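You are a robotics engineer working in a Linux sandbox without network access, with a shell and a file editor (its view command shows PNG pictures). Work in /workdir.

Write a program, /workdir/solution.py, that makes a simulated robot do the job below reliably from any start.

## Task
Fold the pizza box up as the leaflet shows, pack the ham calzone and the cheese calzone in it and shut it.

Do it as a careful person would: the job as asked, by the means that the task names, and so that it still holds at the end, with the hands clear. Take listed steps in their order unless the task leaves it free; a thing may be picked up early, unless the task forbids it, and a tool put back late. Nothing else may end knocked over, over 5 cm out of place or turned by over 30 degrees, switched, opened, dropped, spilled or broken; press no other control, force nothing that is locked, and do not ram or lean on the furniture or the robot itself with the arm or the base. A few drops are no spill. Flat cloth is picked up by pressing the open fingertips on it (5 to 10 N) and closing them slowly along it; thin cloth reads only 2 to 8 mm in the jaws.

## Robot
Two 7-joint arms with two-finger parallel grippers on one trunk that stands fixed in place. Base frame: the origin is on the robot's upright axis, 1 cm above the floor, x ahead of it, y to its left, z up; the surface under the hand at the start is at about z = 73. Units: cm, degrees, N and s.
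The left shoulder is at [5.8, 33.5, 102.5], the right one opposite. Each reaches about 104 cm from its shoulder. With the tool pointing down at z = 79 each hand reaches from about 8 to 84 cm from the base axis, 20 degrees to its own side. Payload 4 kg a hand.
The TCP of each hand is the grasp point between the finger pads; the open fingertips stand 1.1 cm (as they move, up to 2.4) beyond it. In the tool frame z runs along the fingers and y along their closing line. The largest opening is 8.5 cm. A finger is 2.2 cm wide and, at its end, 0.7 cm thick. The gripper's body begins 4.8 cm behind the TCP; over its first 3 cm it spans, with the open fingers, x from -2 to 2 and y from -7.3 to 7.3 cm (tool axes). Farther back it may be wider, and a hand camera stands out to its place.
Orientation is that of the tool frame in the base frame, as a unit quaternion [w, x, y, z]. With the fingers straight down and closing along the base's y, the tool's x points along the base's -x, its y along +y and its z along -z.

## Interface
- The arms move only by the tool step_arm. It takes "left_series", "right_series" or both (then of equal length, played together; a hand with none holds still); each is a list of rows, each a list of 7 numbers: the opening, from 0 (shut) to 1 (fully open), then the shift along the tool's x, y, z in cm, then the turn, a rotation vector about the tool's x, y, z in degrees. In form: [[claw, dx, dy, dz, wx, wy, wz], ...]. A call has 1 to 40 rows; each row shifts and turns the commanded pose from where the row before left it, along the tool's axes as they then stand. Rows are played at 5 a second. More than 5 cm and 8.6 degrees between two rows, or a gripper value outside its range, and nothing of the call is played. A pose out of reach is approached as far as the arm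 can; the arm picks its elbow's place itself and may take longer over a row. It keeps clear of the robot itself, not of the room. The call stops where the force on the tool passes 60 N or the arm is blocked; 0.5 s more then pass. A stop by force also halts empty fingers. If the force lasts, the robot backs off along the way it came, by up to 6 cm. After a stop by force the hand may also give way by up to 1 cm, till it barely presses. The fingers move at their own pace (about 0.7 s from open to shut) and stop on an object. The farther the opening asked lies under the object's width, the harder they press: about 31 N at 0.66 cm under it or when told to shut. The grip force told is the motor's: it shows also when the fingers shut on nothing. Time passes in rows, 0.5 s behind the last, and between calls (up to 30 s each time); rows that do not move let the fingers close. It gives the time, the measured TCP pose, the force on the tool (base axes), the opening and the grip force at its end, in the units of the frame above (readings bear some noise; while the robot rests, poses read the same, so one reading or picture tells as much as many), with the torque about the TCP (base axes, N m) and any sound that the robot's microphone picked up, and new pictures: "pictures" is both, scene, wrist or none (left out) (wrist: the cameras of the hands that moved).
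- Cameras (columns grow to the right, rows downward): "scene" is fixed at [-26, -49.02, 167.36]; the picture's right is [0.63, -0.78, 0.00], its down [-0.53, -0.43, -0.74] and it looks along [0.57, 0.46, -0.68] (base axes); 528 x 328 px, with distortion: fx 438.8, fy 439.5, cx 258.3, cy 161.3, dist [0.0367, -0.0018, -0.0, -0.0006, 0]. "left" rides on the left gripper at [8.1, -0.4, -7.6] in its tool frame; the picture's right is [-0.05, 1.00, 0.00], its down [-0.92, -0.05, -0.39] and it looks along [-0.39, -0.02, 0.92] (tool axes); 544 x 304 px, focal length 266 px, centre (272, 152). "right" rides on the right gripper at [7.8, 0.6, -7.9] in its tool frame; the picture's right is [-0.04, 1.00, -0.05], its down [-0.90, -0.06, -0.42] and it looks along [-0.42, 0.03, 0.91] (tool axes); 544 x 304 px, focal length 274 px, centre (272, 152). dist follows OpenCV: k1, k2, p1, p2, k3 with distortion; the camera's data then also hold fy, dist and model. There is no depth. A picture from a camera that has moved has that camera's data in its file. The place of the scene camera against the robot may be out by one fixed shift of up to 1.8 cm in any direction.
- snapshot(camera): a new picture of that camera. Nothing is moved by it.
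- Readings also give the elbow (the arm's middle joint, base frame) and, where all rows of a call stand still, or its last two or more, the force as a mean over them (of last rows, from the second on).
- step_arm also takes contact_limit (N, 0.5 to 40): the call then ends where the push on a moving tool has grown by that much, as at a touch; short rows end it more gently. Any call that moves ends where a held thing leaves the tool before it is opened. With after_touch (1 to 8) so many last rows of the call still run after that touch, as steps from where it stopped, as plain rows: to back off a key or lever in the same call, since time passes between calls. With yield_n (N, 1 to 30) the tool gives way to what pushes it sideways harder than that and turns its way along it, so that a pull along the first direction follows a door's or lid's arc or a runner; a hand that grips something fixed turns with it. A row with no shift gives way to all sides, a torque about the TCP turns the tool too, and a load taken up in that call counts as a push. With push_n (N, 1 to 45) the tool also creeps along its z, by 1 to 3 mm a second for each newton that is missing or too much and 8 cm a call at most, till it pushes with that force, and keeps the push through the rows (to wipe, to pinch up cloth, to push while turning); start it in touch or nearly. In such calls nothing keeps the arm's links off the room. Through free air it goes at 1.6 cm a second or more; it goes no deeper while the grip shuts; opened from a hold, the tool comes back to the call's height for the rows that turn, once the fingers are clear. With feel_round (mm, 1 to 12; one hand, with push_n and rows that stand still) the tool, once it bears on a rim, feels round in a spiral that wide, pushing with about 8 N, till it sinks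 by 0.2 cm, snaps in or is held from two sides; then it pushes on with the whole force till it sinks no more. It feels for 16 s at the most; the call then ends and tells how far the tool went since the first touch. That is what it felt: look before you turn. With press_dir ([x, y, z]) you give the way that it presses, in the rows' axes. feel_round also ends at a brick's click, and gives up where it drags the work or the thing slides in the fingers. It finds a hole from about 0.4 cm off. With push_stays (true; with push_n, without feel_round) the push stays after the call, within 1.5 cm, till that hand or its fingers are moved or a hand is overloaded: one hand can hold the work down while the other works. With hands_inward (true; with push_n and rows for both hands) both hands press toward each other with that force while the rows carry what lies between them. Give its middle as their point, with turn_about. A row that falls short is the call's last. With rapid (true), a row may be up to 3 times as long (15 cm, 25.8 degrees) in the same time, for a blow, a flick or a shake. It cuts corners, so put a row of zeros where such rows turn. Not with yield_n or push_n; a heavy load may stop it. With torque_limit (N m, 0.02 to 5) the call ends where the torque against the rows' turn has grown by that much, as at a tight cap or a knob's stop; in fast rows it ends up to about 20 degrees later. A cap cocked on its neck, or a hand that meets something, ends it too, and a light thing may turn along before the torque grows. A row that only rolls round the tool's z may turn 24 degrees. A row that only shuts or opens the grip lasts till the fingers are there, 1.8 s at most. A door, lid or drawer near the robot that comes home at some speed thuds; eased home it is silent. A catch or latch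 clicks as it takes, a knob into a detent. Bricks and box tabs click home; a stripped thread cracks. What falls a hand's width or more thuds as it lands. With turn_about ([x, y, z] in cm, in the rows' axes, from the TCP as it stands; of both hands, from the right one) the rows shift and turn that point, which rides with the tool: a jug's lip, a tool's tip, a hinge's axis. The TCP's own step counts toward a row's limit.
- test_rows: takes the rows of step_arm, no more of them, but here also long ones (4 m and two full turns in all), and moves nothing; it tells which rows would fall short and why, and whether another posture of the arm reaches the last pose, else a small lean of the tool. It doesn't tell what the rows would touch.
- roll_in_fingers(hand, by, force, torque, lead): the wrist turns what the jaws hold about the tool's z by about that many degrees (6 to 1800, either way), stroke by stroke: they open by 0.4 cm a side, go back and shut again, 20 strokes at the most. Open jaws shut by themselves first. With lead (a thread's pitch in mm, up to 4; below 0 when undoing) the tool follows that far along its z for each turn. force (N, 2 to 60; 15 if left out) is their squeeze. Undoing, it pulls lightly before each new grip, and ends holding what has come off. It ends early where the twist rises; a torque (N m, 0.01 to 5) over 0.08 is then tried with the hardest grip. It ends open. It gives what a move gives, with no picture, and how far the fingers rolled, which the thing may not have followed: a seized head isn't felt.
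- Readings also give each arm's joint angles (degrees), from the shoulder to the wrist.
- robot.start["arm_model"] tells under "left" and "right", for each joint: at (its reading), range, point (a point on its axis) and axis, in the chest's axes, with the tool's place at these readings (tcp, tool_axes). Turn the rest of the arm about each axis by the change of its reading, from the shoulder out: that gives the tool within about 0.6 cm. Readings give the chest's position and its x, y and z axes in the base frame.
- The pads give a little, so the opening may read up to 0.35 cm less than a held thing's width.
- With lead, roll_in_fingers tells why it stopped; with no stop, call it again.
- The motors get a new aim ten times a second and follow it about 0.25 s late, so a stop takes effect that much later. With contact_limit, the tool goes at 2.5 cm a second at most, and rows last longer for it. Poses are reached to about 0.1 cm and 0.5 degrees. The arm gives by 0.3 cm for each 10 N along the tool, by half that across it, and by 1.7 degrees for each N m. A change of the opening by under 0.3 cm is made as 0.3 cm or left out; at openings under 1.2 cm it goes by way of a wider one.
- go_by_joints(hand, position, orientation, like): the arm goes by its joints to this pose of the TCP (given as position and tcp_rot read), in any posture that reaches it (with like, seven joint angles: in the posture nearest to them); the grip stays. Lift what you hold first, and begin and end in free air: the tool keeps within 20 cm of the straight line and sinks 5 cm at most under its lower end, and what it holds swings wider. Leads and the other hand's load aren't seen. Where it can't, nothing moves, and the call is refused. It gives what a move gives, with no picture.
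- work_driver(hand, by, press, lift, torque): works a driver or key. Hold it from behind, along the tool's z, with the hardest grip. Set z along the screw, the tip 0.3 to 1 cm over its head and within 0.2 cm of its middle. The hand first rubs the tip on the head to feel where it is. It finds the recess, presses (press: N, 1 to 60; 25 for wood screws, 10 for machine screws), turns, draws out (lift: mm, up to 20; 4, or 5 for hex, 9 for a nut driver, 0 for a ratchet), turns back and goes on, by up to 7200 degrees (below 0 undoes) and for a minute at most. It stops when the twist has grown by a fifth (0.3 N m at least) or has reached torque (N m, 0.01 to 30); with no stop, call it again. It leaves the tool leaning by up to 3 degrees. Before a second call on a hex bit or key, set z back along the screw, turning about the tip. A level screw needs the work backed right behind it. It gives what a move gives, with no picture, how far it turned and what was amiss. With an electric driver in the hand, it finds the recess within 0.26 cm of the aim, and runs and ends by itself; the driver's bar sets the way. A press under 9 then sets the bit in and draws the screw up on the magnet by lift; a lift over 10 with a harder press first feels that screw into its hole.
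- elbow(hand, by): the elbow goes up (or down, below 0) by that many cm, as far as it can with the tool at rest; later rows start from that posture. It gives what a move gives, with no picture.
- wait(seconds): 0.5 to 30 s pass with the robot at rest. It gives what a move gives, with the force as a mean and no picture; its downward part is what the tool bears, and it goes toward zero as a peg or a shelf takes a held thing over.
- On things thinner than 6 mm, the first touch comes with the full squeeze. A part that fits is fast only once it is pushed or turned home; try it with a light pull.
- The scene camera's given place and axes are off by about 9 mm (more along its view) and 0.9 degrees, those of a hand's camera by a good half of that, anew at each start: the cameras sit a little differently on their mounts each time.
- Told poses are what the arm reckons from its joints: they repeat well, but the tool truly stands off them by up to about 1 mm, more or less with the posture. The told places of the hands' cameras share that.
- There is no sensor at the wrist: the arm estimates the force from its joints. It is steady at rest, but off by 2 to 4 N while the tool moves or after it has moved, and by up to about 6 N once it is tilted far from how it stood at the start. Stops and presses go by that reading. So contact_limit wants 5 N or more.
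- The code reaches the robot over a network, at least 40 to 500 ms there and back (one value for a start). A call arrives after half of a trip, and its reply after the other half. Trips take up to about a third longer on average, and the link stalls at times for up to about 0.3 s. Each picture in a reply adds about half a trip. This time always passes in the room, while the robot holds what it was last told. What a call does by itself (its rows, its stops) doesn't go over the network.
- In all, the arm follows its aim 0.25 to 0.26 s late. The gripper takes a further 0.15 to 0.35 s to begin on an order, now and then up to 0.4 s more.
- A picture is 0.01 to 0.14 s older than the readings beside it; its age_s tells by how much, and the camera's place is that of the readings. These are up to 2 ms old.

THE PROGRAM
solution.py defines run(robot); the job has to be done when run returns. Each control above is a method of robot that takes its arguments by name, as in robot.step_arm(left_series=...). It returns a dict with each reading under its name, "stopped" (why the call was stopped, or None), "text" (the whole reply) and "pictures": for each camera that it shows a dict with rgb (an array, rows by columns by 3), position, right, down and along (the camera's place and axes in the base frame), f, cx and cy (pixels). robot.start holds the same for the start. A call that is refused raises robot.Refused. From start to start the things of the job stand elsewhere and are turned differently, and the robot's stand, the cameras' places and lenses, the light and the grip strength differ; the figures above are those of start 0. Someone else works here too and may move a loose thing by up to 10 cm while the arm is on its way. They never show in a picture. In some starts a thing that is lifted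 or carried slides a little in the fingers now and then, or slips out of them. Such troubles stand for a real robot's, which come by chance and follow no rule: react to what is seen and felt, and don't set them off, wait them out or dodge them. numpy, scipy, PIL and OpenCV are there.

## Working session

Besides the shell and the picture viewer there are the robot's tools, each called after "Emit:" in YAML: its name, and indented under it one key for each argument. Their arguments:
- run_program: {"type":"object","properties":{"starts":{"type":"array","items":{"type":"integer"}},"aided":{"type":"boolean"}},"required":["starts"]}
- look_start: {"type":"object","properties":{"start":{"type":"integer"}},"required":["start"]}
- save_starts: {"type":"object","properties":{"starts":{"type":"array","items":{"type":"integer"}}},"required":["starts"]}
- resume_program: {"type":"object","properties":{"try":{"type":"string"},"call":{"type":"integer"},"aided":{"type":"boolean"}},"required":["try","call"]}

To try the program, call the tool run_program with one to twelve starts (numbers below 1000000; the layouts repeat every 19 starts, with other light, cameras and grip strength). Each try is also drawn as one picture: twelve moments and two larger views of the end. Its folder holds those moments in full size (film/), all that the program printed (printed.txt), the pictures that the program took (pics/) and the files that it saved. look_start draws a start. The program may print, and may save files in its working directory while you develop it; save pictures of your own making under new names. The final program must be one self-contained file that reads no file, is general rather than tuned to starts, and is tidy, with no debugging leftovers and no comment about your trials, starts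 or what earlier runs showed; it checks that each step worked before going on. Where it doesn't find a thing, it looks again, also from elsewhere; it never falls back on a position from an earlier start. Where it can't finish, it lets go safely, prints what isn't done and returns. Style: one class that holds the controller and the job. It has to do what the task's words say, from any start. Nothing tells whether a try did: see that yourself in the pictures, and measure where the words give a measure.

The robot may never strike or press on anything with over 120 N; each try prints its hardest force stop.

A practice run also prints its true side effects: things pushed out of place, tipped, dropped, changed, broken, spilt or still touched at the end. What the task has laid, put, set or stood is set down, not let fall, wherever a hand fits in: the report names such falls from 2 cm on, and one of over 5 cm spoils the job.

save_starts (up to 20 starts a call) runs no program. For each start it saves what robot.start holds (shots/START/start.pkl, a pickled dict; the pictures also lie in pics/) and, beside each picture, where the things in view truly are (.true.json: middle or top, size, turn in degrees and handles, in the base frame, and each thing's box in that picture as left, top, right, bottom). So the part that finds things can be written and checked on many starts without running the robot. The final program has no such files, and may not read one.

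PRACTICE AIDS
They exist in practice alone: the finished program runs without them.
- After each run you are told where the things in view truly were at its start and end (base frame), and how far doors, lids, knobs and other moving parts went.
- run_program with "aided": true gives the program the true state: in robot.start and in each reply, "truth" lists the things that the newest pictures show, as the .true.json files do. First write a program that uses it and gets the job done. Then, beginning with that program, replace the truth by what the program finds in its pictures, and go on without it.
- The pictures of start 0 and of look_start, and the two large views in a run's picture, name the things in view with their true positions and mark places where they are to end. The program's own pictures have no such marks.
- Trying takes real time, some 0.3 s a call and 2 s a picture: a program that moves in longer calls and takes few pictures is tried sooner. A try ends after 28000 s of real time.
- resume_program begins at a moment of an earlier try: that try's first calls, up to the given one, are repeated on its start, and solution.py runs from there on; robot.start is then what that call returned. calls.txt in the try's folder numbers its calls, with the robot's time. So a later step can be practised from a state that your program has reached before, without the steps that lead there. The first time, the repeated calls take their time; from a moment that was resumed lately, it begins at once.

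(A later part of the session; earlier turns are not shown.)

```bash
cd /workdir && cat src/30_box.py src/40_fold.py
```

```text
    # ---- The box as a model ----

    def to_base(self, points):
        return np.asarray(points, float) @ turn(Z, self.box[2]).T + (*self.box[:2], self.table)

    def to_box(self, points):
        return (np.asarray(points, float) - (*self.box[:2], self.table)) @ turn(Z, self.box[2])

    def spread(self, boxes, points):
        """Where box points lie in the base frame for each of many poses of the box."""
        return points @ turn(Z, -boxes[..., 2]) + (boxes * (1, 1, 0) + Z * self.table)[..., None, :]

    @staticmethod
    def panels(folds):
        """The outline of each panel in the box frame, at the middle of the card, for these fold angles."""
        front, top, inner = -HALF - WALL, -HALF - WALL - WALL_TOP, -HALF - WALL - WALL_TOP - INNER_WALL
        back, edge = HALF + WALL, HALF + WALL

        def mirrored(*half):
            return list(half) + [(-x, y) for x, y in reversed(half)]

        # name: parent, a point on the crease, the way out from it, outline
        parts = {
            "floor": (None, None, None, mirrored((HALF, -HALF), (HALF, HALF))),
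            "front": ("floor", (0, -HALF), -Y, mirrored((HALF, -HALF), (HALF, front))),
            "top": ("front", (0, front), -Y, mirrored((7.3, front), (7.3, top))),
            "inner": ("top", (0, top), -Y, mirrored((7.3, top), (7.1, inner), (5.8, inner), (5.6, inner - 0.27),
                                                    (2.7, inner - 0.27), (2.5, inner))),
            "back": ("floor", (0, HALF), Y, mirrored((HALF, HALF), (HALF, back))),
            "lid": ("back", (0, back), Y, mirrored((LID_HALF, back), (LID_HALF, LID_END))),
            "flap": ("lid", (0, LID_END), Y, mirrored((6.7, LID_END), (5.5, LID_END + FLAP)))}
        for sx in (-1, 1):
            side = [(HALF, -EAR_CREASE), (edge, -EAR_CREASE), (edge, EAR_CREASE), (HALF, EAR_CREASE)]
            wing = [(LID_HALF, 12.4), (8.5, 12.9), (9.6, 14.0), (10.3, 15.2), (LID_HALF + WING, 16.3),
                    (LID_HALF + WING, 24.2), (LID_HALF, 25.4)]
            parts[f"side{sx}"] = "floor", (sx * HALF, 0), sx * X, np.array(side) * (sx, 1)
            parts[f"wing{sx}"] = "lid", (sx * LID_HALF, 0), sx * X, np.array(wing) * (sx, 1)
            for sy, end in ((-1, EAR_CREASE + FRONT_EAR), (1, EAR_CREASE + BACK_EAR)):
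                ear = [(7.8, EAR_CREASE), (7.8, end), (10.8, end), (11.8, end - 2), (11.8, EAR_CREASE)]
                parts[f"ear{sx}{sy}"] = f"side{sx}", (0, sy * EAR_CREASE), sy * Y, np.array(ear) * (sx, sy)
        outlines = {}
        for name, (_, _, _, outline) in parts.items():
            points, link = np.c_[outline, np.full(len(outline), CARD / 2)], name
            while link != "floor":
                parent, crease, out, _ = parts[link]
                pivot = np.r_[crease, CARD / 2]
                points, link = (points - pivot) @ turn(np.cross(out, Z), folds[link]).T + pivot, parent
            outlines[name] = points
        return outlines

    def card_points(self, folds):
        """Points on the rims of the panels that stand off the table."""
        points = np.vstack([along_line(outline, 1.2) for outline in self.panels(folds).values()])
        return points[points[:, 2] > 1.5]

    def finger(self, point, axes, facing=(0, 0, 0)):
        """The pose that puts the shut fingers' tip on a box point: its lowest rim, or the one toward `facing`."""
        lead = axes.T @ (facing - Z / 2)
        rim = np.clip(lead[:2] * 8, -1, 1) * (FINGER_WIDTH / 2, FINGER_THICKNESS)
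        axes = turn(Z, self.box[2]) @ axes
        return self.to_base(point) - axes @ (*rim, TIP), axes

    def jaws(self, point, axes, width):
        """The pose and opening that put the middle between the open fingertips on a box point."""
        tip = TIP + 5.715 * (np.sqrt(1 - (width / 11.43 - 0.103) ** 2) - 0.9947)
        axes = turn(Z, self.box[2]) @ axes
        return self.to_base(point) - axes[:, 2] * tip, axes, width

    # ---- Planning: a stroke is a list of key poses, with a cost and a tag that names it ----

    def pin_choices(self, spots, folds):
        """Poses that put the lowest corner of the shut fingers on a spot (x, y, z, cost) and keep off raised card."""
        leans = [(0, 0)] + list(product((14, 26, 38), range(0, 360, 30)))
        choices = list(product(range(0, 360, 45), leans))
        axes = np.array([attitude(heading, *lean) for heading, lean in choices])
        corners = np.c_[np.clip(-8 * axes[:, 2, :2], -1, 1) * (FINGER_WIDTH / 2, FINGER_THICKNESS),
                        np.full(len(axes), TIP)]
        spots = np.repeat(np.array(spots, float), len(axes), 0)
        copies = len(spots) // len(axes)
        places = spots[:, :3] - np.tile(np.einsum("nij,nj->ni", axes, corners), (copies, 1))
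        costs = spots[:, 3] + np.tile([(lean / 30) ** 2 for _, (lean, _) in choices], copies)
        axes = np.tile(axes, (copies, 1, 1))
        balls = places[:, None] + HAND_BALLS[:, :3] @ np.swapaxes(axes, 1, 2)
        card = np.vstack([self.card_points(each) for each in folds])
        keep = self.gap(balls, card, 0.9, first=0 if spots[0, 2] < 1 else 2) > 0
        keep &= self.on_table(self.to_base(spots[:, :3]), 1.5)
        return self.to_base(places[keep])[:, None], turn(Z, self.box[2]) @ axes[keep, None], costs[keep]

    @staticmethod
    def stacked(strokes):
        places, axes = (np.array([[pose[part] for pose in poses] for poses, _, _ in strokes]) for part in (0, 1))
        return places, axes, [cost for _, cost, _ in strokes]

    def plan_solo(self, strokes, hands=HANDS):
        """Picks the hand and the stroke that suit each other best."""
        best = SimpleNamespace(cost=np.inf)
        for hand in hands if strokes else ():
            work = self.postures(hand, *self.stacked(strokes))
            if len(work.costs) and work.costs[0] < best.cost:
                poses, _, tag = strokes[work.index[0]]
                best = SimpleNamespace(cost=work.costs[0], hand=hand, poses=poses, tag=tag, swivel=work.swivels[0],
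                                       balls=work.balls[0], pin=None)
        return best

    def pick_pin(self, pins, hold, stroke_balls, limit=np.inf):
        """The best of the holder's postures that leaves room for a stroke of the other arm, or None."""
        alive = np.arange(min(np.searchsorted(hold.costs, limit), 1200))
        gaps = np.full(len(alive), 99.0)
        for balls in stroke_balls[::-1]:
            gaps = np.minimum(gaps, self.gap(hold.balls[alive, 0], balls, RADII))
            alive, gaps = alive[gaps > 0.3], gaps[gaps > 0.3]
        arm = stroke_balls[:, WRIST_BALL:]
        arms = self.gap(hold.balls[alive, 0], arm.reshape(-1, 3), np.tile(RADII[WRIST_BALL:], len(arm)), first=WRIST_BALL)
        costs = hold.costs[alive] + np.maximum(0, 2.5 - gaps) + np.maximum(0, 3 - arms / 3) ** 2
        if costs.min(initial=np.inf) >= limit:
            return None
        best = alive[costs.argmin()]
        return SimpleNamespace(cost=costs.min(), swivel=hold.swivels[best], balls=hold.balls[best],
                               pose=(pins[0][hold.index[best], 0], pins[1][hold.index[best], 0]))

    def plan_pair(self, strokes, pins, alone=0):
        """Picks a hand, a stroke and a pin for the other hand. The first `alone` poses are passed without the pin."""
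        best = SimpleNamespace(cost=np.inf)
        for hand in HANDS if strokes else ():
            work = self.postures(hand, *self.stacked(strokes))
            if not len(work.costs) or work.costs[0] > best.cost:
                continue
            places, axes, costs = pins
            strain = np.maximum(norm((places - self.shoulder[OTHER[hand]])[:, 0, :2]) - PIN_REACH + 2, 0) / 4
            hold = self.postures(OTHER[hand], places, axes, costs + strain)
            for index, swivel, balls, cost in zip(work.index, work.swivels, work.balls, work.costs):
                pin = self.pick_pin(pins, hold, balls[alone:], best.cost - cost)
                if pin:
                    poses, _, tag = strokes[index]
                    best = SimpleNamespace(cost=cost + pin.cost, hand=hand, poses=poses, tag=tag, swivel=swivel,
                                           balls=balls, pin=pin)
        return best

    def take_places(self, plan):
        """Brings the working hand to where its stroke begins, after the other has pinned the box if that is planned."""
        if plan.cost == np.inf:
            raise RuntimeError("the work is out of reach")
        if plan.pin:
            holder, (place, axes), balls = OTHER[plan.hand], plan.pin.pose, plan.pin.balls
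            self.travel(holder, (place + Z * 8, axes), plan.pin.swivel, np.vstack([balls, balls + Z * 8]))
            self.track_box([holder])
            self.pin(holder, *plan.pin.pose)
        self.travel(plan.hand, plan.poses[0][:2], plan.swivel, plan.balls)

    # ---- Folding: each step yields its plan, and goes on once the hands have taken their places ----

    def plan_stroke(self, points, choices, spots, support, **after):
        """Plans a stroke through box points. The `support` point has to lie on the table."""
        strokes = [([self.finger(point, axes) for point in points], cost, axes)
                   for axes, cost in choices if self.on_table(self.to_base(support))]
        return self.plan_pair(strokes, self.pin_choices(spots, [self.folds, self.folds | after]))

    def at_crease(self, crease, out, axes):
        """Two ways to name a pose of the finger's leading rim: by distance and height, or behind a tilted panel."""
        axes = turn(np.cross(out, Z), 2) @ axes

        def at(far, high):
            return self.finger(np.r_[crease, high] + out * far, axes, -out)

        def behind(angle, radius):
            return at(radius * cos(angle) + CARD / 2 * sin(angle), radius * sin(angle) + CARD / 2 * (1 - cos(angle)))

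        return at, behind

    def follow_holder(self):
        """The pinned box goes along where the holding hand gives way."""
        place, axes = self.pose(self.pinning)
        shift = (place - self.aim[self.pinning][0]) * (1, 1, 0)
        self.box, self.aim[self.pinning] = self.box + shift, (place, axes)

    def lift_edge(self, hand, at, length):
        """Bears on a flat panel's edge and leads it up by friction, time and again, until the finger gets below it.

        A long panel is pushed only lightly on the way up, lest it buckle at its other creases.
        """
        def bearing(radius, angle, force, depth=0.1):
            place, axes = at(radius * cos(angle), radius * sin(angle) - depth)
            push = turn(np.cross(out, Z), angle) @ (Z * CREASE_TORQUE / length * min(angle / 20, 1) - out * force)
            return place + give @ push, axes

        out, give, flat = at(1, 0)[0] - at(0, 0)[0], self.give(hand), 0
        for vigour in (1, 1, 1.15, 1.3, 1.5, 1.5):
            idle, force, depth = self.force(hand), min(480 / length ** 2, 18) * vigour, 0.22 * vigour ** 2
            self.stroke(hand, [at(length + 0.7, 0.8), at(length + 0.7, -depth), bearing(length, 0, max(force, 16), depth)], rest=1)
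            self.follow_holder()
            reach = (self.pose(hand)[0] - at(0, 0)[0]) @ out
            if (self.force(hand) - idle) @ (out - Z / 2) < 5:
                return
            self.stroke(hand, [bearing(reach, angle, force) for angle in range(0, 41 if reach < flat - 0.25 else 61, 10)])
            if reach < flat - 0.25:
                return
            flat = max(flat, reach)
            self.stroke(hand, [at(length * 0.7, length * 0.9), at(length + 0.7, length * 0.55)])
        raise RuntimeError("the finger finds no hold on the card's edge")

    def raise_panel(self, name, crease, out, length, peak, spots):
        """Lifts a flat panel until the finger gets behind it, then bends it over to `peak` degrees."""
        keys = (length + 2, 8), (length + 2, 0), (length / 2 * cos(peak), max(length * sin(peak), 1.5))
        heading = np.degrees(np.arctan2(out[1], out[0]))
        choices = attitudes((heading, heading + 180), (heading - 90, heading + 90))
        hand, axes = yield self.plan_stroke([np.r_[crease, high] + out * far for far, high in keys], choices, spots,
                                            np.r_[crease, 0] + out, **{name: min(peak, 80)})
        at, behind = self.at_crease(crease, out, axes)
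        self.descend(hand, at(length + 1, 6.5), at(length + 1, 1.5))
        self.lift_edge(hand, at, length)
        self.stroke(hand, [behind(angle, length - 0.9) for angle in np.linspace(45, peak, 9)], rest=10)
        self.stroke(hand, [*(behind(angle, length - 0.6) for angle in np.linspace(peak, 70, 5)),
                           at(length / 2, max(length + 1.5, 7))])

    def raise_side(self, sx):
        spots = [(-sx * x, y, CARD, abs(y) / 4) for x, y in ((4.5, 0), (4.5, 3.5), (4.5, -3.5), (2.5, 0))]
        return self.raise_panel(f"side{sx}", (sx * HALF, 0), sx * X, WALL, 185, spots)

    def raise_wing(self, sx):
        spots = [(-sx * x, 20 + y, CARD, abs(y) / 4) for x, y in ((4, 0), (4, 3), (4, -3.5), (2.5, 0))]
        return self.raise_panel(f"wing{sx}", (sx * LID_HALF, 20), sx * X, WING, 168, spots)

    def raise_flap(self):
        spots = [(x, 15, CARD, abs(x) / 4) for x in (-3, -1.5, 0, 1.5, 3)]
        return self.raise_panel("flap", (0, LID_END), Y, FLAP, 112, spots)

    def turn_ear(self, sx, sy):
        """Sweeps an ear round the end of its side wall into the box."""
        keys = np.array([(12, 6.5, 8), (12, 6.5, 1.2), (8, 10.5, 1.2), (5, 5, 1.2)]) * (sx, sy, 1)
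        spots = [(-sx * x, -sy * y, CARD, 0) for x, y in ((4.5, 0), (4, 4), (0, 4), (4, -3), (-3, 4))]
        hand, axes = yield self.plan_stroke(keys, attitudes(range(0, 360, 90), range(0, 360, 90), [14]), spots, (0, 0, 0))

        def behind(angle, high=1.2, gap=0.0):
            along, facing = np.array([-sx * sin(angle), sy * cos(angle), 0]), np.array([sx * cos(angle), sy * sin(angle), 0])
            gap += CARD / 2 + abs(facing @ axes)[:2] @ (FINGER_WIDTH / 2, FINGER_THICKNESS) + 3 * max(facing @ axes[:, 2], 0)
            return self.jaws((sx * 7.75, sy * EAR_CREASE, high) + 3.2 * along + gap * facing, axes, 0)

        self.descend(hand, behind(-60, 6.5, 1.5), behind(-60, gap=1.5))
        self.glide(hand, [behind(angle) for angle in np.linspace(-60, 155, 15)], pace=0.8, rest=6)
        self.glide(hand, [*(behind(angle) for angle in np.linspace(155, 80, 5)), behind(80, 7)], pace=1.2)

    def raise_front(self):
        return self.raise_panel("front", (0, -HALF), -Y, FRONT, 90, FRONT_PINS)

    def astride(self, outer, inner, axes):
        """The pose and opening that put the two fingertips on these (y, z) points, a little toward the camera's side."""
        span, (y, z) = np.subtract(inner, outer), np.add(inner, outer) / 2
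        middle = 2 * axes[0, 0], y, z + abs(axes[2, 0]) * FINGER_WIDTH / 2
        return self.jaws(middle, turn(X, np.degrees(np.arctan2(span[1], span[0]))) @ axes, norm(span))

    def plan_astride(self, keys):
        """Plans a stroke of the open jaws across the front wall."""
        strokes = [([self.astride(*tips, axes) for tips in keys], cost, axes)
                   for heading in (0, 180) for axes, cost in attitudes([heading], [heading], (12, 24))]
        spots = [(x, y + 1, z, cost) for x, y, z, cost in FRONT_PINS]
        return self.plan_pair(strokes, self.pin_choices(spots, [self.folds]))

    def crease_top(self):
        """Pinches the upright front down to the wall's top and swings the wall out, which breaks that crease alone."""
        def pinching(angle):
            tip = -HALF - WALL * cos(angle), CARD + (WALL - 0.15) * sin(angle)
            return self.astride(tip, tip, axes)

        lead = [((-16.5, high), (-9, high)) for high in (10, 3.5)]
        for angle, inner in ((40, -8.6), (55, -8.4), (70, -7.5), (90, -6.5)):
            lead.append(((-HALF - 0.3 - FRONT * cos(angle), FRONT * sin(angle) - 2), (inner, FRONT * sin(angle) - 2)))
        lead.append(((-8.2, WALL + CARD + 0.2), (-6.9, WALL + CARD + 0.2)))
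        hand, axes = yield self.plan_astride([lead[0], lead[-1], ((-12, 1), (-12, 1))])
        self.set_jaws(hand, 7.5)
        self.descend(hand, *(self.astride(*tips, axes) for tips in lead))
        self.gripping = hand
        self.stroke(hand, [pinching(90)], rest=5)
        if self.reading[hand + "_width"] < 0.05:
            raise RuntimeError("the jaws miss the front wall")
        self.stroke(hand, [pinching(angle) for angle in range(80, 0, -15)], rest=8)
        self.stroke(hand, [pinching(angle) for angle in (20, 35, 48)])
        self.let_go()
        self.rise(hand, 10)

    def roll_inner_wall(self):
        """Rolls the inner wall over the ears between the jaws, and rocks the pinched wall until its tabs click home."""
        def rock(*tilts):
            for tilt in tilts:
                width = self.reading[hand + "_width"]
                middle = 2 * axes[0, 0], -7.8 + width / 2 + min(tilt, 0) * 0.03, 0.9 + abs(axes[2, 0]) * FINGER_WIDTH / 2
                self.stroke(hand, [self.jaws(middle, turn(X, tilt) @ axes, width)[:2]], pace=0.3, rest=1)

        shut = [(tip, tip) for tip in ((-16, 10), (-16, 5), (-11.7, 6.2), (-9.3, 6.8), (-7, 6.6), (-5.2, 5.6), (-4.3, 4.8))]
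        outer = (-9.5, 4.9), (-9.3, 3.3), (-7.8, 2.7), (-7.9, 2.1), (-8, 1.3), (-8, 0.7)
        inner = (-4, 4.7), (-3.9, 4.2), (-3.7, 3.8), (-4.1, 2.2), (-4.7, 1.3), (-5.4, 0.7)
        keys = [*shut, *zip(outer, inner)]
        hand, axes = yield self.plan_astride([keys[i] for i in (0, 6, 9, 12)])
        self.clicks = 0
        self.stroke(hand, [self.astride(*tips, axes) for tips in keys], limit=25)
        self.gripping = hand
        self.set_jaws(hand, 0)
        for _ in range(8):
            if self.clicks:
                return rock(-8, 10, 0)
            rock(-8, 10)
        raise RuntimeError("the tabs do not click home")

    @staticmethod
    def on_lid(back, lid, far, deep):
        """The box point that lies `far` along the lid and `deep` on its inner side, for these fold angles."""
        return (0, HALF, CARD / 2) + turn(X, back) @ (Y * WALL + turn(X, lid) @ (0, far, deep))

    def crease_back(self):
        """Takes a wing in the jaws and swings the lid and the back wall up as one piece."""
        def holding(sx, axes, angle, back_off=0.0):
            axes = turn(X, min(angle, 40)) @ axes
            point = self.on_lid(angle, 0, 6.7, 1.2) + X * sx * (LID_HALF + 0.05) - axes[:, 2] * back_off
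            return self.jaws(point, axes, 0)[:2]

        strokes = [([holding(sx, attitude(heading, lean, 90), *key) for key in ((0, 7), (0,), (55,), (30, 6))],
                    0, (sx, attitude(heading, lean, 90))) for sx, heading, lean in product((-1, 1), (90, 270), (10, 20))]
        spots = [(x, y, CARD, 0) for x, y in product((-3.5, 0, 3.5), (-2.5, 1))]
        hand, (sx, axes) = yield self.plan_pair(strokes, self.pin_choices(spots, [self.folds | {"back": 90}]))
        self.set_jaws(hand, 2.5)
        self.descend(hand, holding(sx, axes, 0, 6), holding(sx, axes, 0))
        self.gripping = hand
        self.set_jaws(hand, 0)
        self.glide(hand, [holding(sx, axes, angle) for angle in np.linspace(0, 55, 12)], rest=5)
        self.glide(hand, [holding(sx, axes, angle) for angle in np.linspace(55, 27, 6)])
        self.let_go()
        self.glide(hand, [holding(sx, axes, 27, 7)])

    def raise_back(self):
        """Pushes the lid from behind until the back wall stands and the lid's own crease is broken."""
        def behind(axes, angle, under, off=0.0):
            point = self.on_lid(min(angle, 90), max(angle - 90, 0), LID - under * (angle > 90), -CARD / 2)
            return self.finger(point + Y * off - Z * under * (angle <= 90), axes, -Y)

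        keys = (20, -8, 3), (20, 3.5, 3), (90, 2), (140, 2)
        strokes = [([behind(axes, *key) for key in keys], cost, axes) for axes, cost in attitudes((90, 270), (0, 180))]
        spots = [(x, -7.3, WALL + CARD, abs(x) / 8) for x in (-3, 0, 3)]
        hand, axes = yield self.plan_pair(strokes, self.pin_choices(spots, [self.folds | {"back": 90, "lid": 50}]))
        self.descend(hand, behind(axes, *keys[1]))
        self.glide(hand, [behind(axes, a, np.interp(a, (20, 60), (3.5, 2))) for a in range(20, 141, 5)], pace=1, rest=10)
        self.glide(hand, [*(behind(axes, a, 2) for a in range(130, 50, -10)), behind(axes, 55, -6)], pace=1.5)

    def shut_lid(self):
        """Leads the lid down by its flap and tucks that in, while the other hand backs the box."""
        def on_flap(axes, back, lid, flap, far, rim, shift=(0, 0, 0)):
            spot = far * np.array([cos(flap), sin(flap)]) + CARD / 2 * np.array([sin(flap), -cos(flap)])
            return self.finger(self.on_lid(back, lid, LID + spot[0], spot[1]) + shift, axes, rim * Y)

        back, lid, flap = (self.folds[name] for name in ("back", "lid", "flap"))
        lead = [(back, lid, flap, 2.3, -1, (0, 2, 5)), (back, lid, flap, 2.3, -1, (0, 2, -0.5)), (58, 28, flap, 2.4, -1),
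                (72, 34, flap, 2.6, -1), (86, 39, flap, 1.2, 1), (90, 50, flap + 3, 2.2, 1)]
        tuck = [(90, *angles, 2, 1, (0, ahead, 0)) for *angles, ahead in
                ((50, flap + 3, -0.4), (56, 72, -0.1), (63, 86, 0.1), (72, 104, 0.2), (81, 100, 0.2))]
        at_edge = not self.on_table(self.to_base(self.panels(self.folds)["floor"]), 2.5).all()
        strokes = [([on_flap(axes, *key) for key in (lead[0], lead[-1], tuck[-1])], cost + AWKWARD * at_edge, axes)
                   for axes, cost in attitudes((90, 270), (0, 180))]
        stops = [([self.finger((0, HALF + CARD / 2 - 0.4, 3.4), turn(X, -3) @ axes, -Y)], cost / 2, None)
                 for axes, cost in attitudes((90, 270), range(0, 181, 45))]
        plan = self.plan_pair(strokes, self.stacked(stops), alone=1)
        backing, plan.pin = getattr(plan, "pin", None), None
        hand, axes = yield plan
        backer, (stop, stop_axes), rear = OTHER[hand], backing.pose, turn(Z, self.box[2]) @ Y
        self.stroke(hand, [on_flap(axes, *key) for key in lead], limit=20)
        self.folds = self.folds | {"back": 90, "lid": 50}
        if not self.try_travel(backer, (stop + 2 * rear + Z * 8, stop_axes), backing.swivel):
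            self.glide(hand, [on_flap(axes, *key) for key in lead[::-1]], pace=0.6)
            raise RuntimeError("the hand finds no way behind the box")
        self.descend(backer, (stop + 2 * rear, stop_axes), (stop, stop_axes))
        self.stroke(hand, [on_flap(axes, *key) for key in tuck], pace=0.4, rest=5, limit=30)
        self.glide(hand, [(self.aim[hand][0] - 2 * rear, self.aim[hand][1])], pace=0.05)
        self.glide(hand, [self.finger((0, y, 9), axes, Y) for y in (-8.5, -3.8)], pace=0.8)
        self.stroke(hand, [self.finger((0, -3.8, WALL + CARD + 0.1), axes, Y)], pace=0.4, rest=5, limit=30)
        self.glide(backer, [(stop + 2 * rear, stop_axes)], pace=0.8)

    def slide_box(self, way):
        """Takes a side wall in the jaws and slides the box over the table through a chain of poses."""
        def holding(sx, axes):
            place, axes = self.finger((sx * (HALF + 0.15), 0, 1.2), axes)
            place, axes = self.to_box(place), turn(Z, -self.box[2]) @ axes
            poses = list(zip(self.spread(way, place[None])[:, 0], turn(Z, way[:, 2]) @ axes))
            return [(poses[0][0] + Z * 7, poses[0][1]), *poses, (poses[-1][0] + Z * 7, poses[-1][1])]

        strokes = [(holding(sx, axes), cost, (sx, axes)) for sx in (-1, 1) if self.folds[f"side{sx}"] > 70
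                   for axes, cost in attitudes((90, 270), (90, 270), [20])]
        hand, grip = yield self.plan_solo(strokes)
        way[0] = self.box
        poses = holding(*grip)
        self.set_jaws(hand, 2.5)
        self.descend(hand, *poses[:2])
        self.gripping = hand
        self.set_jaws(hand, 0)
        self.glide(hand, poses[2:-1], pace=0.8, rest=2)
        self.box = way[-1]
```

```bash
cd /workdir && cat src/50_see.py src/60_room.py
```

```text
    # ---- Pictures ----

    def view(self, camera, picture=None):
        """A picture with its camera's data and a mask of where the arms are in the way."""
        picture = picture or self.robot.snapshot(camera=camera)["pictures"][camera]
        rgb = np.asarray(picture["rgb"], np.float32)
        colour = np.log(cv2.GaussianBlur(rgb, (0, 0), 0.8) + 8)
        view = SimpleNamespace(
            camera=camera, colour=colour, light=colour @ np.float32(BRIGHTER),
            place=np.array(picture["position"], float), axes=np.c_[picture["right"], picture["down"], picture["along"]],
            focus=np.array([picture["f"], picture.get("fy", picture["f"])]), dist=picture.get("dist", (0, 0)),
            centre=np.array([picture["cx"], picture["cy"]]) - 0.5, clear=np.ones(rgb.shape[:2], np.float32))
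        for hand in HANDS:
            place, axes = self.pose(hand)
            jaw = self.reading[hand + "_width"] / 2
            fingers = np.array([(0, side * (jaw + y), z - jaw ** 2 / 14, r) for side in (-1, 1)
                                for y, z, r in ((0.3, 1.6, 1.4), (0.5, 0, 1.6), (1, -2, 2), (1.5, -4, 2.4))])
            balls = np.c_[place + fingers[:, :3] @ axes.T, fingers[:, 3]]
            if hand != camera:
                balls = np.vstack([balls, np.c_[self.balls_now(hand), RADII + 0.3]])
            for *centre, radius in balls:
                ray = centre - view.place
                if ray @ view.axes[:, 2] > radius:
                    ring = centre + radius * turn(unit(ray), np.arange(0, 360, 30)) @ unit(np.cross(ray, view.axes[:, 0]))
                    cv2.fillPoly(view.clear, [np.int32(self.project(view, ring))], 0)
        return view

    def project(self, view, points):
        """The pixels of points in the base frame."""
        mount = self.mounts[view.camera]
        local = ((points - view.place) @ view.axes - mount[:3]) @ turn(mount[3:], 1)
        flat = local[..., :2] / np.maximum(local[..., 2:], 0.5)
        square = np.minimum((flat ** 2).sum(-1, keepdims=True), 2)
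        return view.centre + view.focus * flat * (1 + view.dist[0] * square + view.dist[1] * square ** 2)

    @staticmethod
    def sample(view, image, pixels):
        """The image's values at a grid of pixels; NaN outside the picture and behind the arms."""
        pixels = np.float32(pixels)
        values = cv2.remap(image, pixels, None, cv2.INTER_LINEAR)
        values[cv2.remap(view.clear, pixels, None, cv2.INTER_LINEAR) < 0.99] = np.nan
        return values

    def look(self, hands, target, distance, headings=range(0, 360, 30)):
        """Takes a picture of a point from above, with the hand and from the heading that suit best."""
        self.free_hands()
        leans, plans = [(0, 0), *product((12, 24, 36), range(0, 360, 45))], []
        turns = [attitude(heading, *lean) for heading, lean in product(headings, leans)]
        for hand in hands:
            eye, gaze = self.cameras[hand]
            poses = [(target - axes @ (eye + gaze * distance), axes) for axes in turns]
            plans.append(self.plan_solo([([pose], 20 * (1 + pose[1][2] @ gaze), None) for pose in poses], [hand]))
        plan = min(plans, key=lambda each: each.cost)
        if plan.cost < np.inf:
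            self.stand_aside(OTHER[plan.hand], np.vstack([plan.balls, plan.balls + target - plan.poses[0][0]]), 9)
        self.take_places(plan)
        return self.view(plan.hand)

    # ---- Seeing the box ----

    @staticmethod
    def first_hit(outlines, eye, targets):
        """How far toward each target, as a share of the way, a ray from the eye first meets a panel."""
        hits = np.full(len(targets), np.inf)
        for outline in outlines:
            normal = face_normal(outline)
            shares = (outline[0] - eye) @ normal / ((targets - eye) @ normal + 1e-9)
            spokes = outline - (eye + shares[:, None] * (targets - eye))[:, None]
            following = np.roll(spokes, -1, 1)
            winding = np.arctan2(np.cross(spokes, following) @ normal, (spokes * following).sum(-1)).sum(1)
            hits = np.where((abs(winding) > 3) & (shares > 0), np.minimum(hits, shares), hits)
        return hits

    def rims(self, folds):
        """Points on the panels' rims, with the way along the rim, the way out of the panel and its normal."""
        parts = []
        for outline in self.panels(folds).values():
            edges, normal = np.roll(outline, -1, 0) - outline, face_normal(outline)
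            counts = np.int32(norm(edges) / 0.61)
            edge = np.repeat(np.arange(len(outline)), counts)
            shares = np.concatenate([(np.arange(count) + 0.5) / count for count in counts])
            along = unit(edges[edge])
            parts.append([outline[edge] + edges[edge] * shares[:, None], along, np.cross(along, normal), along * 0 + normal])
        return np.concatenate(parts, 1)

    def seen_rims(self, eye, folds):
        """The rim points at which, for an eye in the box frame, white card borders on something darker.

        Returns which they are, their offsets to the visible face and the way across the border.
        """
        points, along, out, normal = self.rims(folds)
        outlines, to_eye = self.panels(folds).values(), unit(eye - points)
        facing = (normal * to_eye).sum(1)
        across = unit(np.cross(along, to_eye)) * np.sign(facing)[:, None]
        lift = np.where(self.cut[:, None], normal * np.sign(facing)[:, None], across) * CARD / 2
        visible = self.first_hit(outlines, eye, points + lift + 0.05 * across) > 0.98
        backed = np.isfinite(self.first_hit(outlines, eye, points + lift + 0.45 * across))
        dark_cut = self.cut & ((out * to_eye).sum(1) > 0.7) & (points[:, 2] > 1)
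        keep = visible & (abs(facing) > 0.08) & (dark_cut | ~backed)
        return keep, lift[keep], across[keep]

    def contrast(self, view, folds, boxes, reach, eye):
        """For each pose of the box, by how much the picture is brighter inside its rims than outside."""
        keep, lift, across = self.seen_rims(eye, folds)
        points = self.rims(folds)[0][keep] + lift
        inside, outside = (self.sample(view, view.light, self.project(
            view, self.spread(boxes, (points + side * across)[::int(reach * 2) + 1]))) for side in (-reach, reach))
        return np.nansum(np.clip(inside - outside, -0.5, 0.5) - 0.1, 1)

    def search_box(self, views, **options):
        """Tries poses all over the table, and fits the box from the few that suit the pictures best."""
        boxes = np.array(list(product(range(24, 86, 2), range(-16, 56, 2), range(-180, 180, 6))), float)
        scores = np.concatenate([sum(self.contrast(view, self.folds, part, 1.6, Z * 60) for view in views)
                                 for part in np.array_split(boxes, 10)])
        table, folds, mounts = self.table, self.folds, self.mounts
        for _ in range(8):
            self.box, self.table, self.folds, self.mounts = boxes[scores.argmax()], table, dict(folds), dict(mounts)
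            scores[(abs((boxes - self.box + 180) % 360 - 180) < (5, 5, 20)).all(1)] = -np.inf
            if self.fit_box(views, **options) > 0.65:
                return True
        self.table, self.folds, self.mounts = table, folds, mounts
        return False

    def find_borders(self, view, reach):
        """Looks across each seen rim, as far as `reach`, for the fall from white card to dark."""
        keep, lift, across = self.seen_rims(self.to_box(view.place), self.folds)
        points, along = self.rims(self.folds)[:2, keep]
        pixels, beside, ahead = (self.project(view, self.to_base(points + lift + step * 0.1)) for step in (0, across, along))
        normals = unit(ahead - pixels) @ [[0, 1], [-1, 0]]
        scales = ((beside - pixels) * normals).sum(1) * 10
        normals, scales = normals * np.sign(scales)[:, None], np.clip(abs(scales), 1, 40)
        steps = np.arange(-40, 40.1, 0.5)
        lines = pixels[:, None] + normals[:, None] * steps[:, None]
        light = np.mean([self.sample(view, view.light, lines + (ahead - pixels)[:, None] * k) for k in (-2, 0, 2)], 0)
        falls, drops, steps = light[:, :-6] - light[:, 6:], np.exp(light[:, 1:-5]) - np.exp(light[:, 5:-1]), steps[3:-3]
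        nearness = np.exp(-(steps / (reach * scales[:, None] + 1)) ** 2)
        peaks = (drops >= np.roll(drops, 1, 1)) & (drops >= np.roll(drops, -1, 1))
        best = np.where(peaks, np.tanh(np.nan_to_num(falls) * 2) * nearness, 0).argmax(1)
        seen = np.isfinite(falls[:, abs(steps) < 3]).all(1)
        weights = np.clip(np.nan_to_num(falls[np.arange(len(best)), best]) * 4 - 0.3, 0, 1)
        return SimpleNamespace(view=view, index=np.flatnonzero(keep)[seen], lift=lift[seen], normals=normals[seen],
                               scales=scales[seen], weights=weights[seen], pixels=(pixels + normals * steps[best, None])[seen])

    def fit_box(self, views, calibrate=False, table_doubt=0.0, credit=0):
        """Fits the box's pose and its folded creases to the pictures; to calibrate, also the cameras' mounts.

        Returns the share of the seen rim points that were found, with `credit` more counted as found.
        """
        creases = [name for name, angle in self.folds.items() if angle]
        locked = FOLLOWERS["inner"] if self.folds["inner"] > 70 else ()
        cameras = sorted({view.camera for view in views}) if calibrate else []
        start = np.concatenate([self.box, [self.table], [self.folds[name] for name in creases],
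                                *(self.mounts[camera] for camera in cameras)])
        doubts = np.r_[2, 2, 5, table_doubt, [1 if name in locked else 4 for name in creases], [0.5] * 6 * len(cameras)]

        def misses(change):
            values = start + change * doubts
            self.box, self.table = values[:3], values[3]
            self.folds.update(zip(creases, values[4:]))
            self.mounts.update(zip(cameras, values[4 + len(creases):].reshape(-1, 6)))
            points = self.rims(self.folds)[0]
            return np.concatenate([((self.project(b.view, self.to_base(points[b.index] + b.lift)) - b.pixels)
                                    * b.normals).sum(1) / b.scales for b in borders])

        change = np.zeros(len(start))
        for reach in (1.5, 1.0, 0.6, 0.3, 0.2):
            borders = [self.find_borders(view, reach) for view in views]
            trust = np.concatenate([b.weights for b in borders])
            nudged = np.array([misses(change + nudge) for nudge in np.eye(len(start)) / 100])
            errors = misses(change)
            slopes, step = (nudged - errors) * 100, change * 0
            slopes[[4 + i for i, name in enumerate(creases) if "ear" in name]] *= reach < 0.5
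            for _ in range(8):
                weighted = slopes * trust / (1 + ((errors + step @ slopes) * 3 / reach) ** 2) / 0.15 ** 2
                spread = np.linalg.inv(weighted @ slopes.T + np.eye(len(start)))
                step = -spread @ (weighted @ errors + change)
            change = change + step
            errors = misses(change)
        self.last = borders, errors
        found = (abs(errors) < 0.2) & (trust > 0.2)
        return (found.sum() + credit) / (len(found) + 5)

    def track_box(self, hands):
        """Corrects the box's pose from the cameras of hands that hover over it."""
        box, folds = self.box, dict(self.folds)
        share = self.fit_box([self.view(hand) for hand in hands], credit=8)
        self.folds = folds
        if share < 0.45 or (abs(self.box - box) > (1.3, 1.3, 5)).any():
            self.box = box
            raise RuntimeError("the box is not where it was")

    def judge(self, view, step):
        """Keeps the believed fold angles unless the picture agrees clearly better with another outcome of a step."""
        box, spans, fits = self.box, OUTCOMES.get(step, {step: range(-45 * ("ear" in step), 96, 3)}), []
        rival = max((self.folds | dict(zip(spans, angles)) for angles in product(*spans.values())),
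                    key=lambda folds: self.contrast(view, folds, box[None], 0.2, self.to_box(view.place)))
        for folds, bonus in ((self.folds, 0.03), (self.after(step), 0.015), (rival, 0)):
            self.folds = dict(folds)
            fits.append((self.fit_box([view]) + bonus, folds | {name: self.folds[name] for name in spans}))
            self.box = box
        self.folds = max(fits, key=lambda fit: fit[0])[1]

    def inspect(self, steps=()):
        """Looks at the box from above, finds it wherever it has gone and judges what these steps have done."""
        box, folds, lid_end = self.box, dict(self.folds), self.panels(self.folds)["lid"][1] * (0, 1, 1)
        target = lid_end * (0.8 if "flap" in steps else 0.5 * (self.folds["inner"] > 70 and "inner" not in steps))
        for distance, headings in ((32, range(0, 360, 30)), (50, (0, 180)), (50, (90, 270))):
            self.box, self.folds = box, dict(folds)
            view = self.look(HANDS, self.to_base(target), distance, headings)
            for search in (False, True):
                if search and not self.search_box([view]):
                    break
                self.fit_box([view])
                self.folds = dict(folds)
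                for step in steps:
                    self.judge(view, step)
                judged = dict(self.folds)
                if self.fit_box([view]) > 0.62:
                    self.folds = judged
                    return view
        raise RuntimeError("the box cannot be found")

    # ---- Seeing the room and the food ----

    def grid(self, origin, angle, aheads, asides, high=0.0):
        """Points over the table, in rows that lie one behind the other in the direction of `angle`."""
        points = np.stack(np.meshgrid(aheads, asides, self.table + high, indexing="ij"), -1)[:, :, 0]
        return points @ turn(Z, -angle) + (*origin[:2], 0)

    def colours(self, view, grid, hide_box=False):
        """The logarithms of the colours at a grid of points; NaN where they are not seen."""
        image = view.colour.copy()
        for outline in self.panels(self.folds).values() if hide_box else ():
            corners = [np.int32(self.project(view, self.to_base(outline)))]
            cv2.polylines(cv2.fillPoly(image, corners, [np.nan] * 3), corners, True, [np.nan] * 3, 8)
        return self.sample(view, image, self.project(view, grid))

    def find_edge(self, views, angles, aheads, asides, changes):
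        """The line on the table, within a span from the box, beyond which the colour changes most in one of some ways.

        Returns the direction across it and the plane whose normal points back from it to the box.
        """
        best, aheads = (-np.inf,), np.arange(*aheads, 0.25)
        for angle in angles:
            grid = self.grid(self.box, angle, aheads, np.arange(*asides))
            colours = np.hstack([self.colours(view, grid, hide_box=True) for view in views])
            colours[np.tile(self.distance(grid, "food") < 1, len(views))] = np.nan
            rises = np.nansum(np.clip((colours[4:] - colours[:-4]) @ np.transpose(changes), -0.3, 0.3), 1).max(1)
            best = max(best, (rises.max(), angle, aheads[rises.argmax() + 2]))
        strength, angle, far = best
        if strength < 2:
            raise RuntimeError("the room round the box cannot be made out")
        return angle, -np.array([cos(angle), sin(angle), 0, far + self.box[:2] @ (cos(angle), sin(angle))])

    def find_wall(self, views):
        return self.find_edge(views, np.arange(65, 115, 0.5), (8, 60), (-40, 20), [BRIGHTER])

    def find_room(self, views):
        """Finds the wall on the left, the stove on the right, the table's front edge and the leaflet at its back."""
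        left, wall = self.find_wall(views)
        to_wall = self.box[:2] @ wall[:2] - wall[3]
        self.obstacles = {"wall": np.array([wall])}
        _, stove = self.find_edge(views, [left - 180], (55 - to_wall, 85 - to_wall), (-10, 35), [-BRIGHTER])
        to_stove = self.box[:2] @ stove[:2] - stove[3]
        _, front = self.find_edge(views, [left + 90], (4, 30), (-to_wall, to_stove), [-BRIGHTER, 2 * WARMER])
        self.table_edges = np.array([wall, stove, front])
        self.obstacles["stove"] = np.array([stove, -front + (0, 0, 0, 3), (*Z, self.table + STOVE_HEIGHT)])
        self.obstacles["pots"] = np.array([stove - (0, 0, 0, 3), -front - (0, 0, 0, 25), (*Z, self.table + POT_HEIGHT)])
        self.find_food(views)
        ahead, foot = self.find_edge(views, np.arange(-115, -65) + left, (12, 55), (3 - to_stove, to_wall - 3), [BRIGHTER])
        face = turn(Z, ahead) @ (-cos(LEAFLET_LEAN), 0, sin(LEAFLET_LEAN))
        self.obstacles["leaflet"] = np.array([(*face, face @ (foot[:3] * foot[3] + Z * self.table)),
                                              (*Z, self.table + LEAFLET_HEIGHT)])

    def on_table(self, points, margins=0.0):
        return (points @ self.table_edges[:, :3].T > self.table_edges[:, 3] + margins).all(-1)

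    def warmth(self, view, grid, hide_box=False):
        """By how much each point of a grid is more golden than the table and the card, and how many times brighter."""
        around = self.grid(self.box, 0, np.arange(-70.0, 70), np.arange(-70.0, 70))
        table, colours = self.colours(view, around, hide_box)[self.on_table(around)], self.colours(view, grid, hide_box)
        return (colours @ WARMER - np.nanpercentile(table @ WARMER, 20),
                np.exp(colours @ BRIGHTER - np.nanmedian(table @ BRIGHTER)))

    def find_food(self, views):
        """Finds the golden patches on the table, which are the board and the calzones, and makes obstacles of them."""
        grid = self.grid(self.box, 0, np.arange(-45, 45, 0.4), np.arange(-70, 60, 0.4), BOARD)
        warmth, brightness = np.stack([self.warmth(view, grid, hide_box=True) for view in views], 1)
        warmth *= np.clip(brightness - 0.3, 1, 2)
        golden = ((warmth > 0.3).sum(0) > (warmth < 0.3).sum(0)) & (abs(self.to_box(grid)[..., :2]).max(-1) > HALF)
        golden = cv2.morphologyEx(np.uint8(golden & self.on_table(grid, (1.5, 0, 0.5))), cv2.MORPH_OPEN, np.ones((6, 6)))
        self.obstacles = {name: planes for name, planes in self.obstacles.items() if "food" not in name}
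        self.patches = []
        for contour in cv2.findContours(golden, cv2.RETR_EXTERNAL, cv2.CHAIN_APPROX_SIMPLE)[0]:
            middle, size, angle = cv2.minAreaRect(np.float32(grid[contour[:, 0, 1], contour[:, 0, 0], :2]))
            normals = turn(Z, angle + np.arange(0, 360, 90)) @ X
            sides = np.c_[normals, normals[:, :2] @ middle + np.tile(size, 2) / 2]
            name = f"food {len(self.patches)}" + (" on the board" if np.prod(size) > 150 else "")
            self.obstacles[name] = np.vstack([sides, (*Z, self.table + BOARD + CALZONE_HEIGHT)])
            self.patches.append(np.array([*middle, self.table + BOARD]))

    def find_calzones(self, view, middle, reach, slope=np.eye(3)):
        """The calzones that a picture shows on a plane round a place, by their half-moon outline."""
        steps = np.arange(-reach - 6, reach + 6, 0.12)
        grid = middle + self.grid((0, 0), 0, steps, steps, 0.6 - self.table) @ slope.T
        ahead, aside = np.gradient(self.colours(view, grid) @ np.c_[BRIGHTER, 2 * WARMER], 0.12, axis=(0, 1))
        *edges, power = (gaussian_filter(part.sum(-1), 1) for part in
                         (ahead ** 2 - aside ** 2, 2 * ahead * aside, ahead ** 2 + aside ** 2))
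        edges = turn(Z, np.arange(0, 360, 10))[:, :2, 0] @ np.stack(edges, 1) / (power[:, None] + 0.16)
        edges = np.float32(np.nan_to_num(edges, nan=0.25))
        outline = along_line(CALZONE, 0.6)[:-1]
        tangents = np.roll(outline, -1, 0) - np.roll(outline, 1, 0)
        normals = np.degrees(np.arctan2(tangents[:, 1], tangents[:, 0])) + 90
        size, yaws, scores = len(steps) - 100, np.arange(0, 360, 3), []
        for yaw in yaws:
            cells = np.int32(outline @ turn(Z, -yaw) / 0.12 + 50.5)
            fits = [edges[i:i + size, round(normal / 5) % 36, j:j + size] for (i, j, _), normal in zip(cells, normals + yaw)]
            arcs = np.array([arc.mean(0) for arc in np.array_split(fits, 7)])
            scores.append((arcs.mean(0) + arcs.min(0)) / 2)
        grid, found = grid[50:-50, 50:-50], []
        scores = np.array(scores) * cv2.erode(np.uint8(~(self.warmth(view, grid)[0] < 0.3)), np.ones((19, 19)))
        while scores.max() > 0.5:
            k, i, j = np.unravel_index(scores.argmax(), scores.shape)
            found.append(SimpleNamespace(place=grid[i, j] - slope[:, 2] * 0.6, yaw=yaws[k], score=scores.max()))
            scores *= norm(grid - grid[i, j]) > 4
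        return found

    def find_perched(self, view, spot):
        """The calzones near a spot that lie across the top of a wall rather than flat below it."""
        x, y, _ = self.to_box(spot)
        out = np.sign(x) * X if abs(x) > -y else -Y
        found = self.find_calzones(view, self.to_base((x, y, BOARD / 2)), 10)
        for slope in turn(turn(Z, self.box[2] + 90) @ out, np.arange(-26, 27, 13)):
            found += self.find_calzones(view, self.to_base(np.where(out, out * HALF, (x, y, WALL + CARD))), 5, slope)
        return [each for each in found if each.place[2] > self.table + PERCHED
                and all(other.score <= each.score or norm((other.place - each.place)[:2]) > 4 for other in found)]
```

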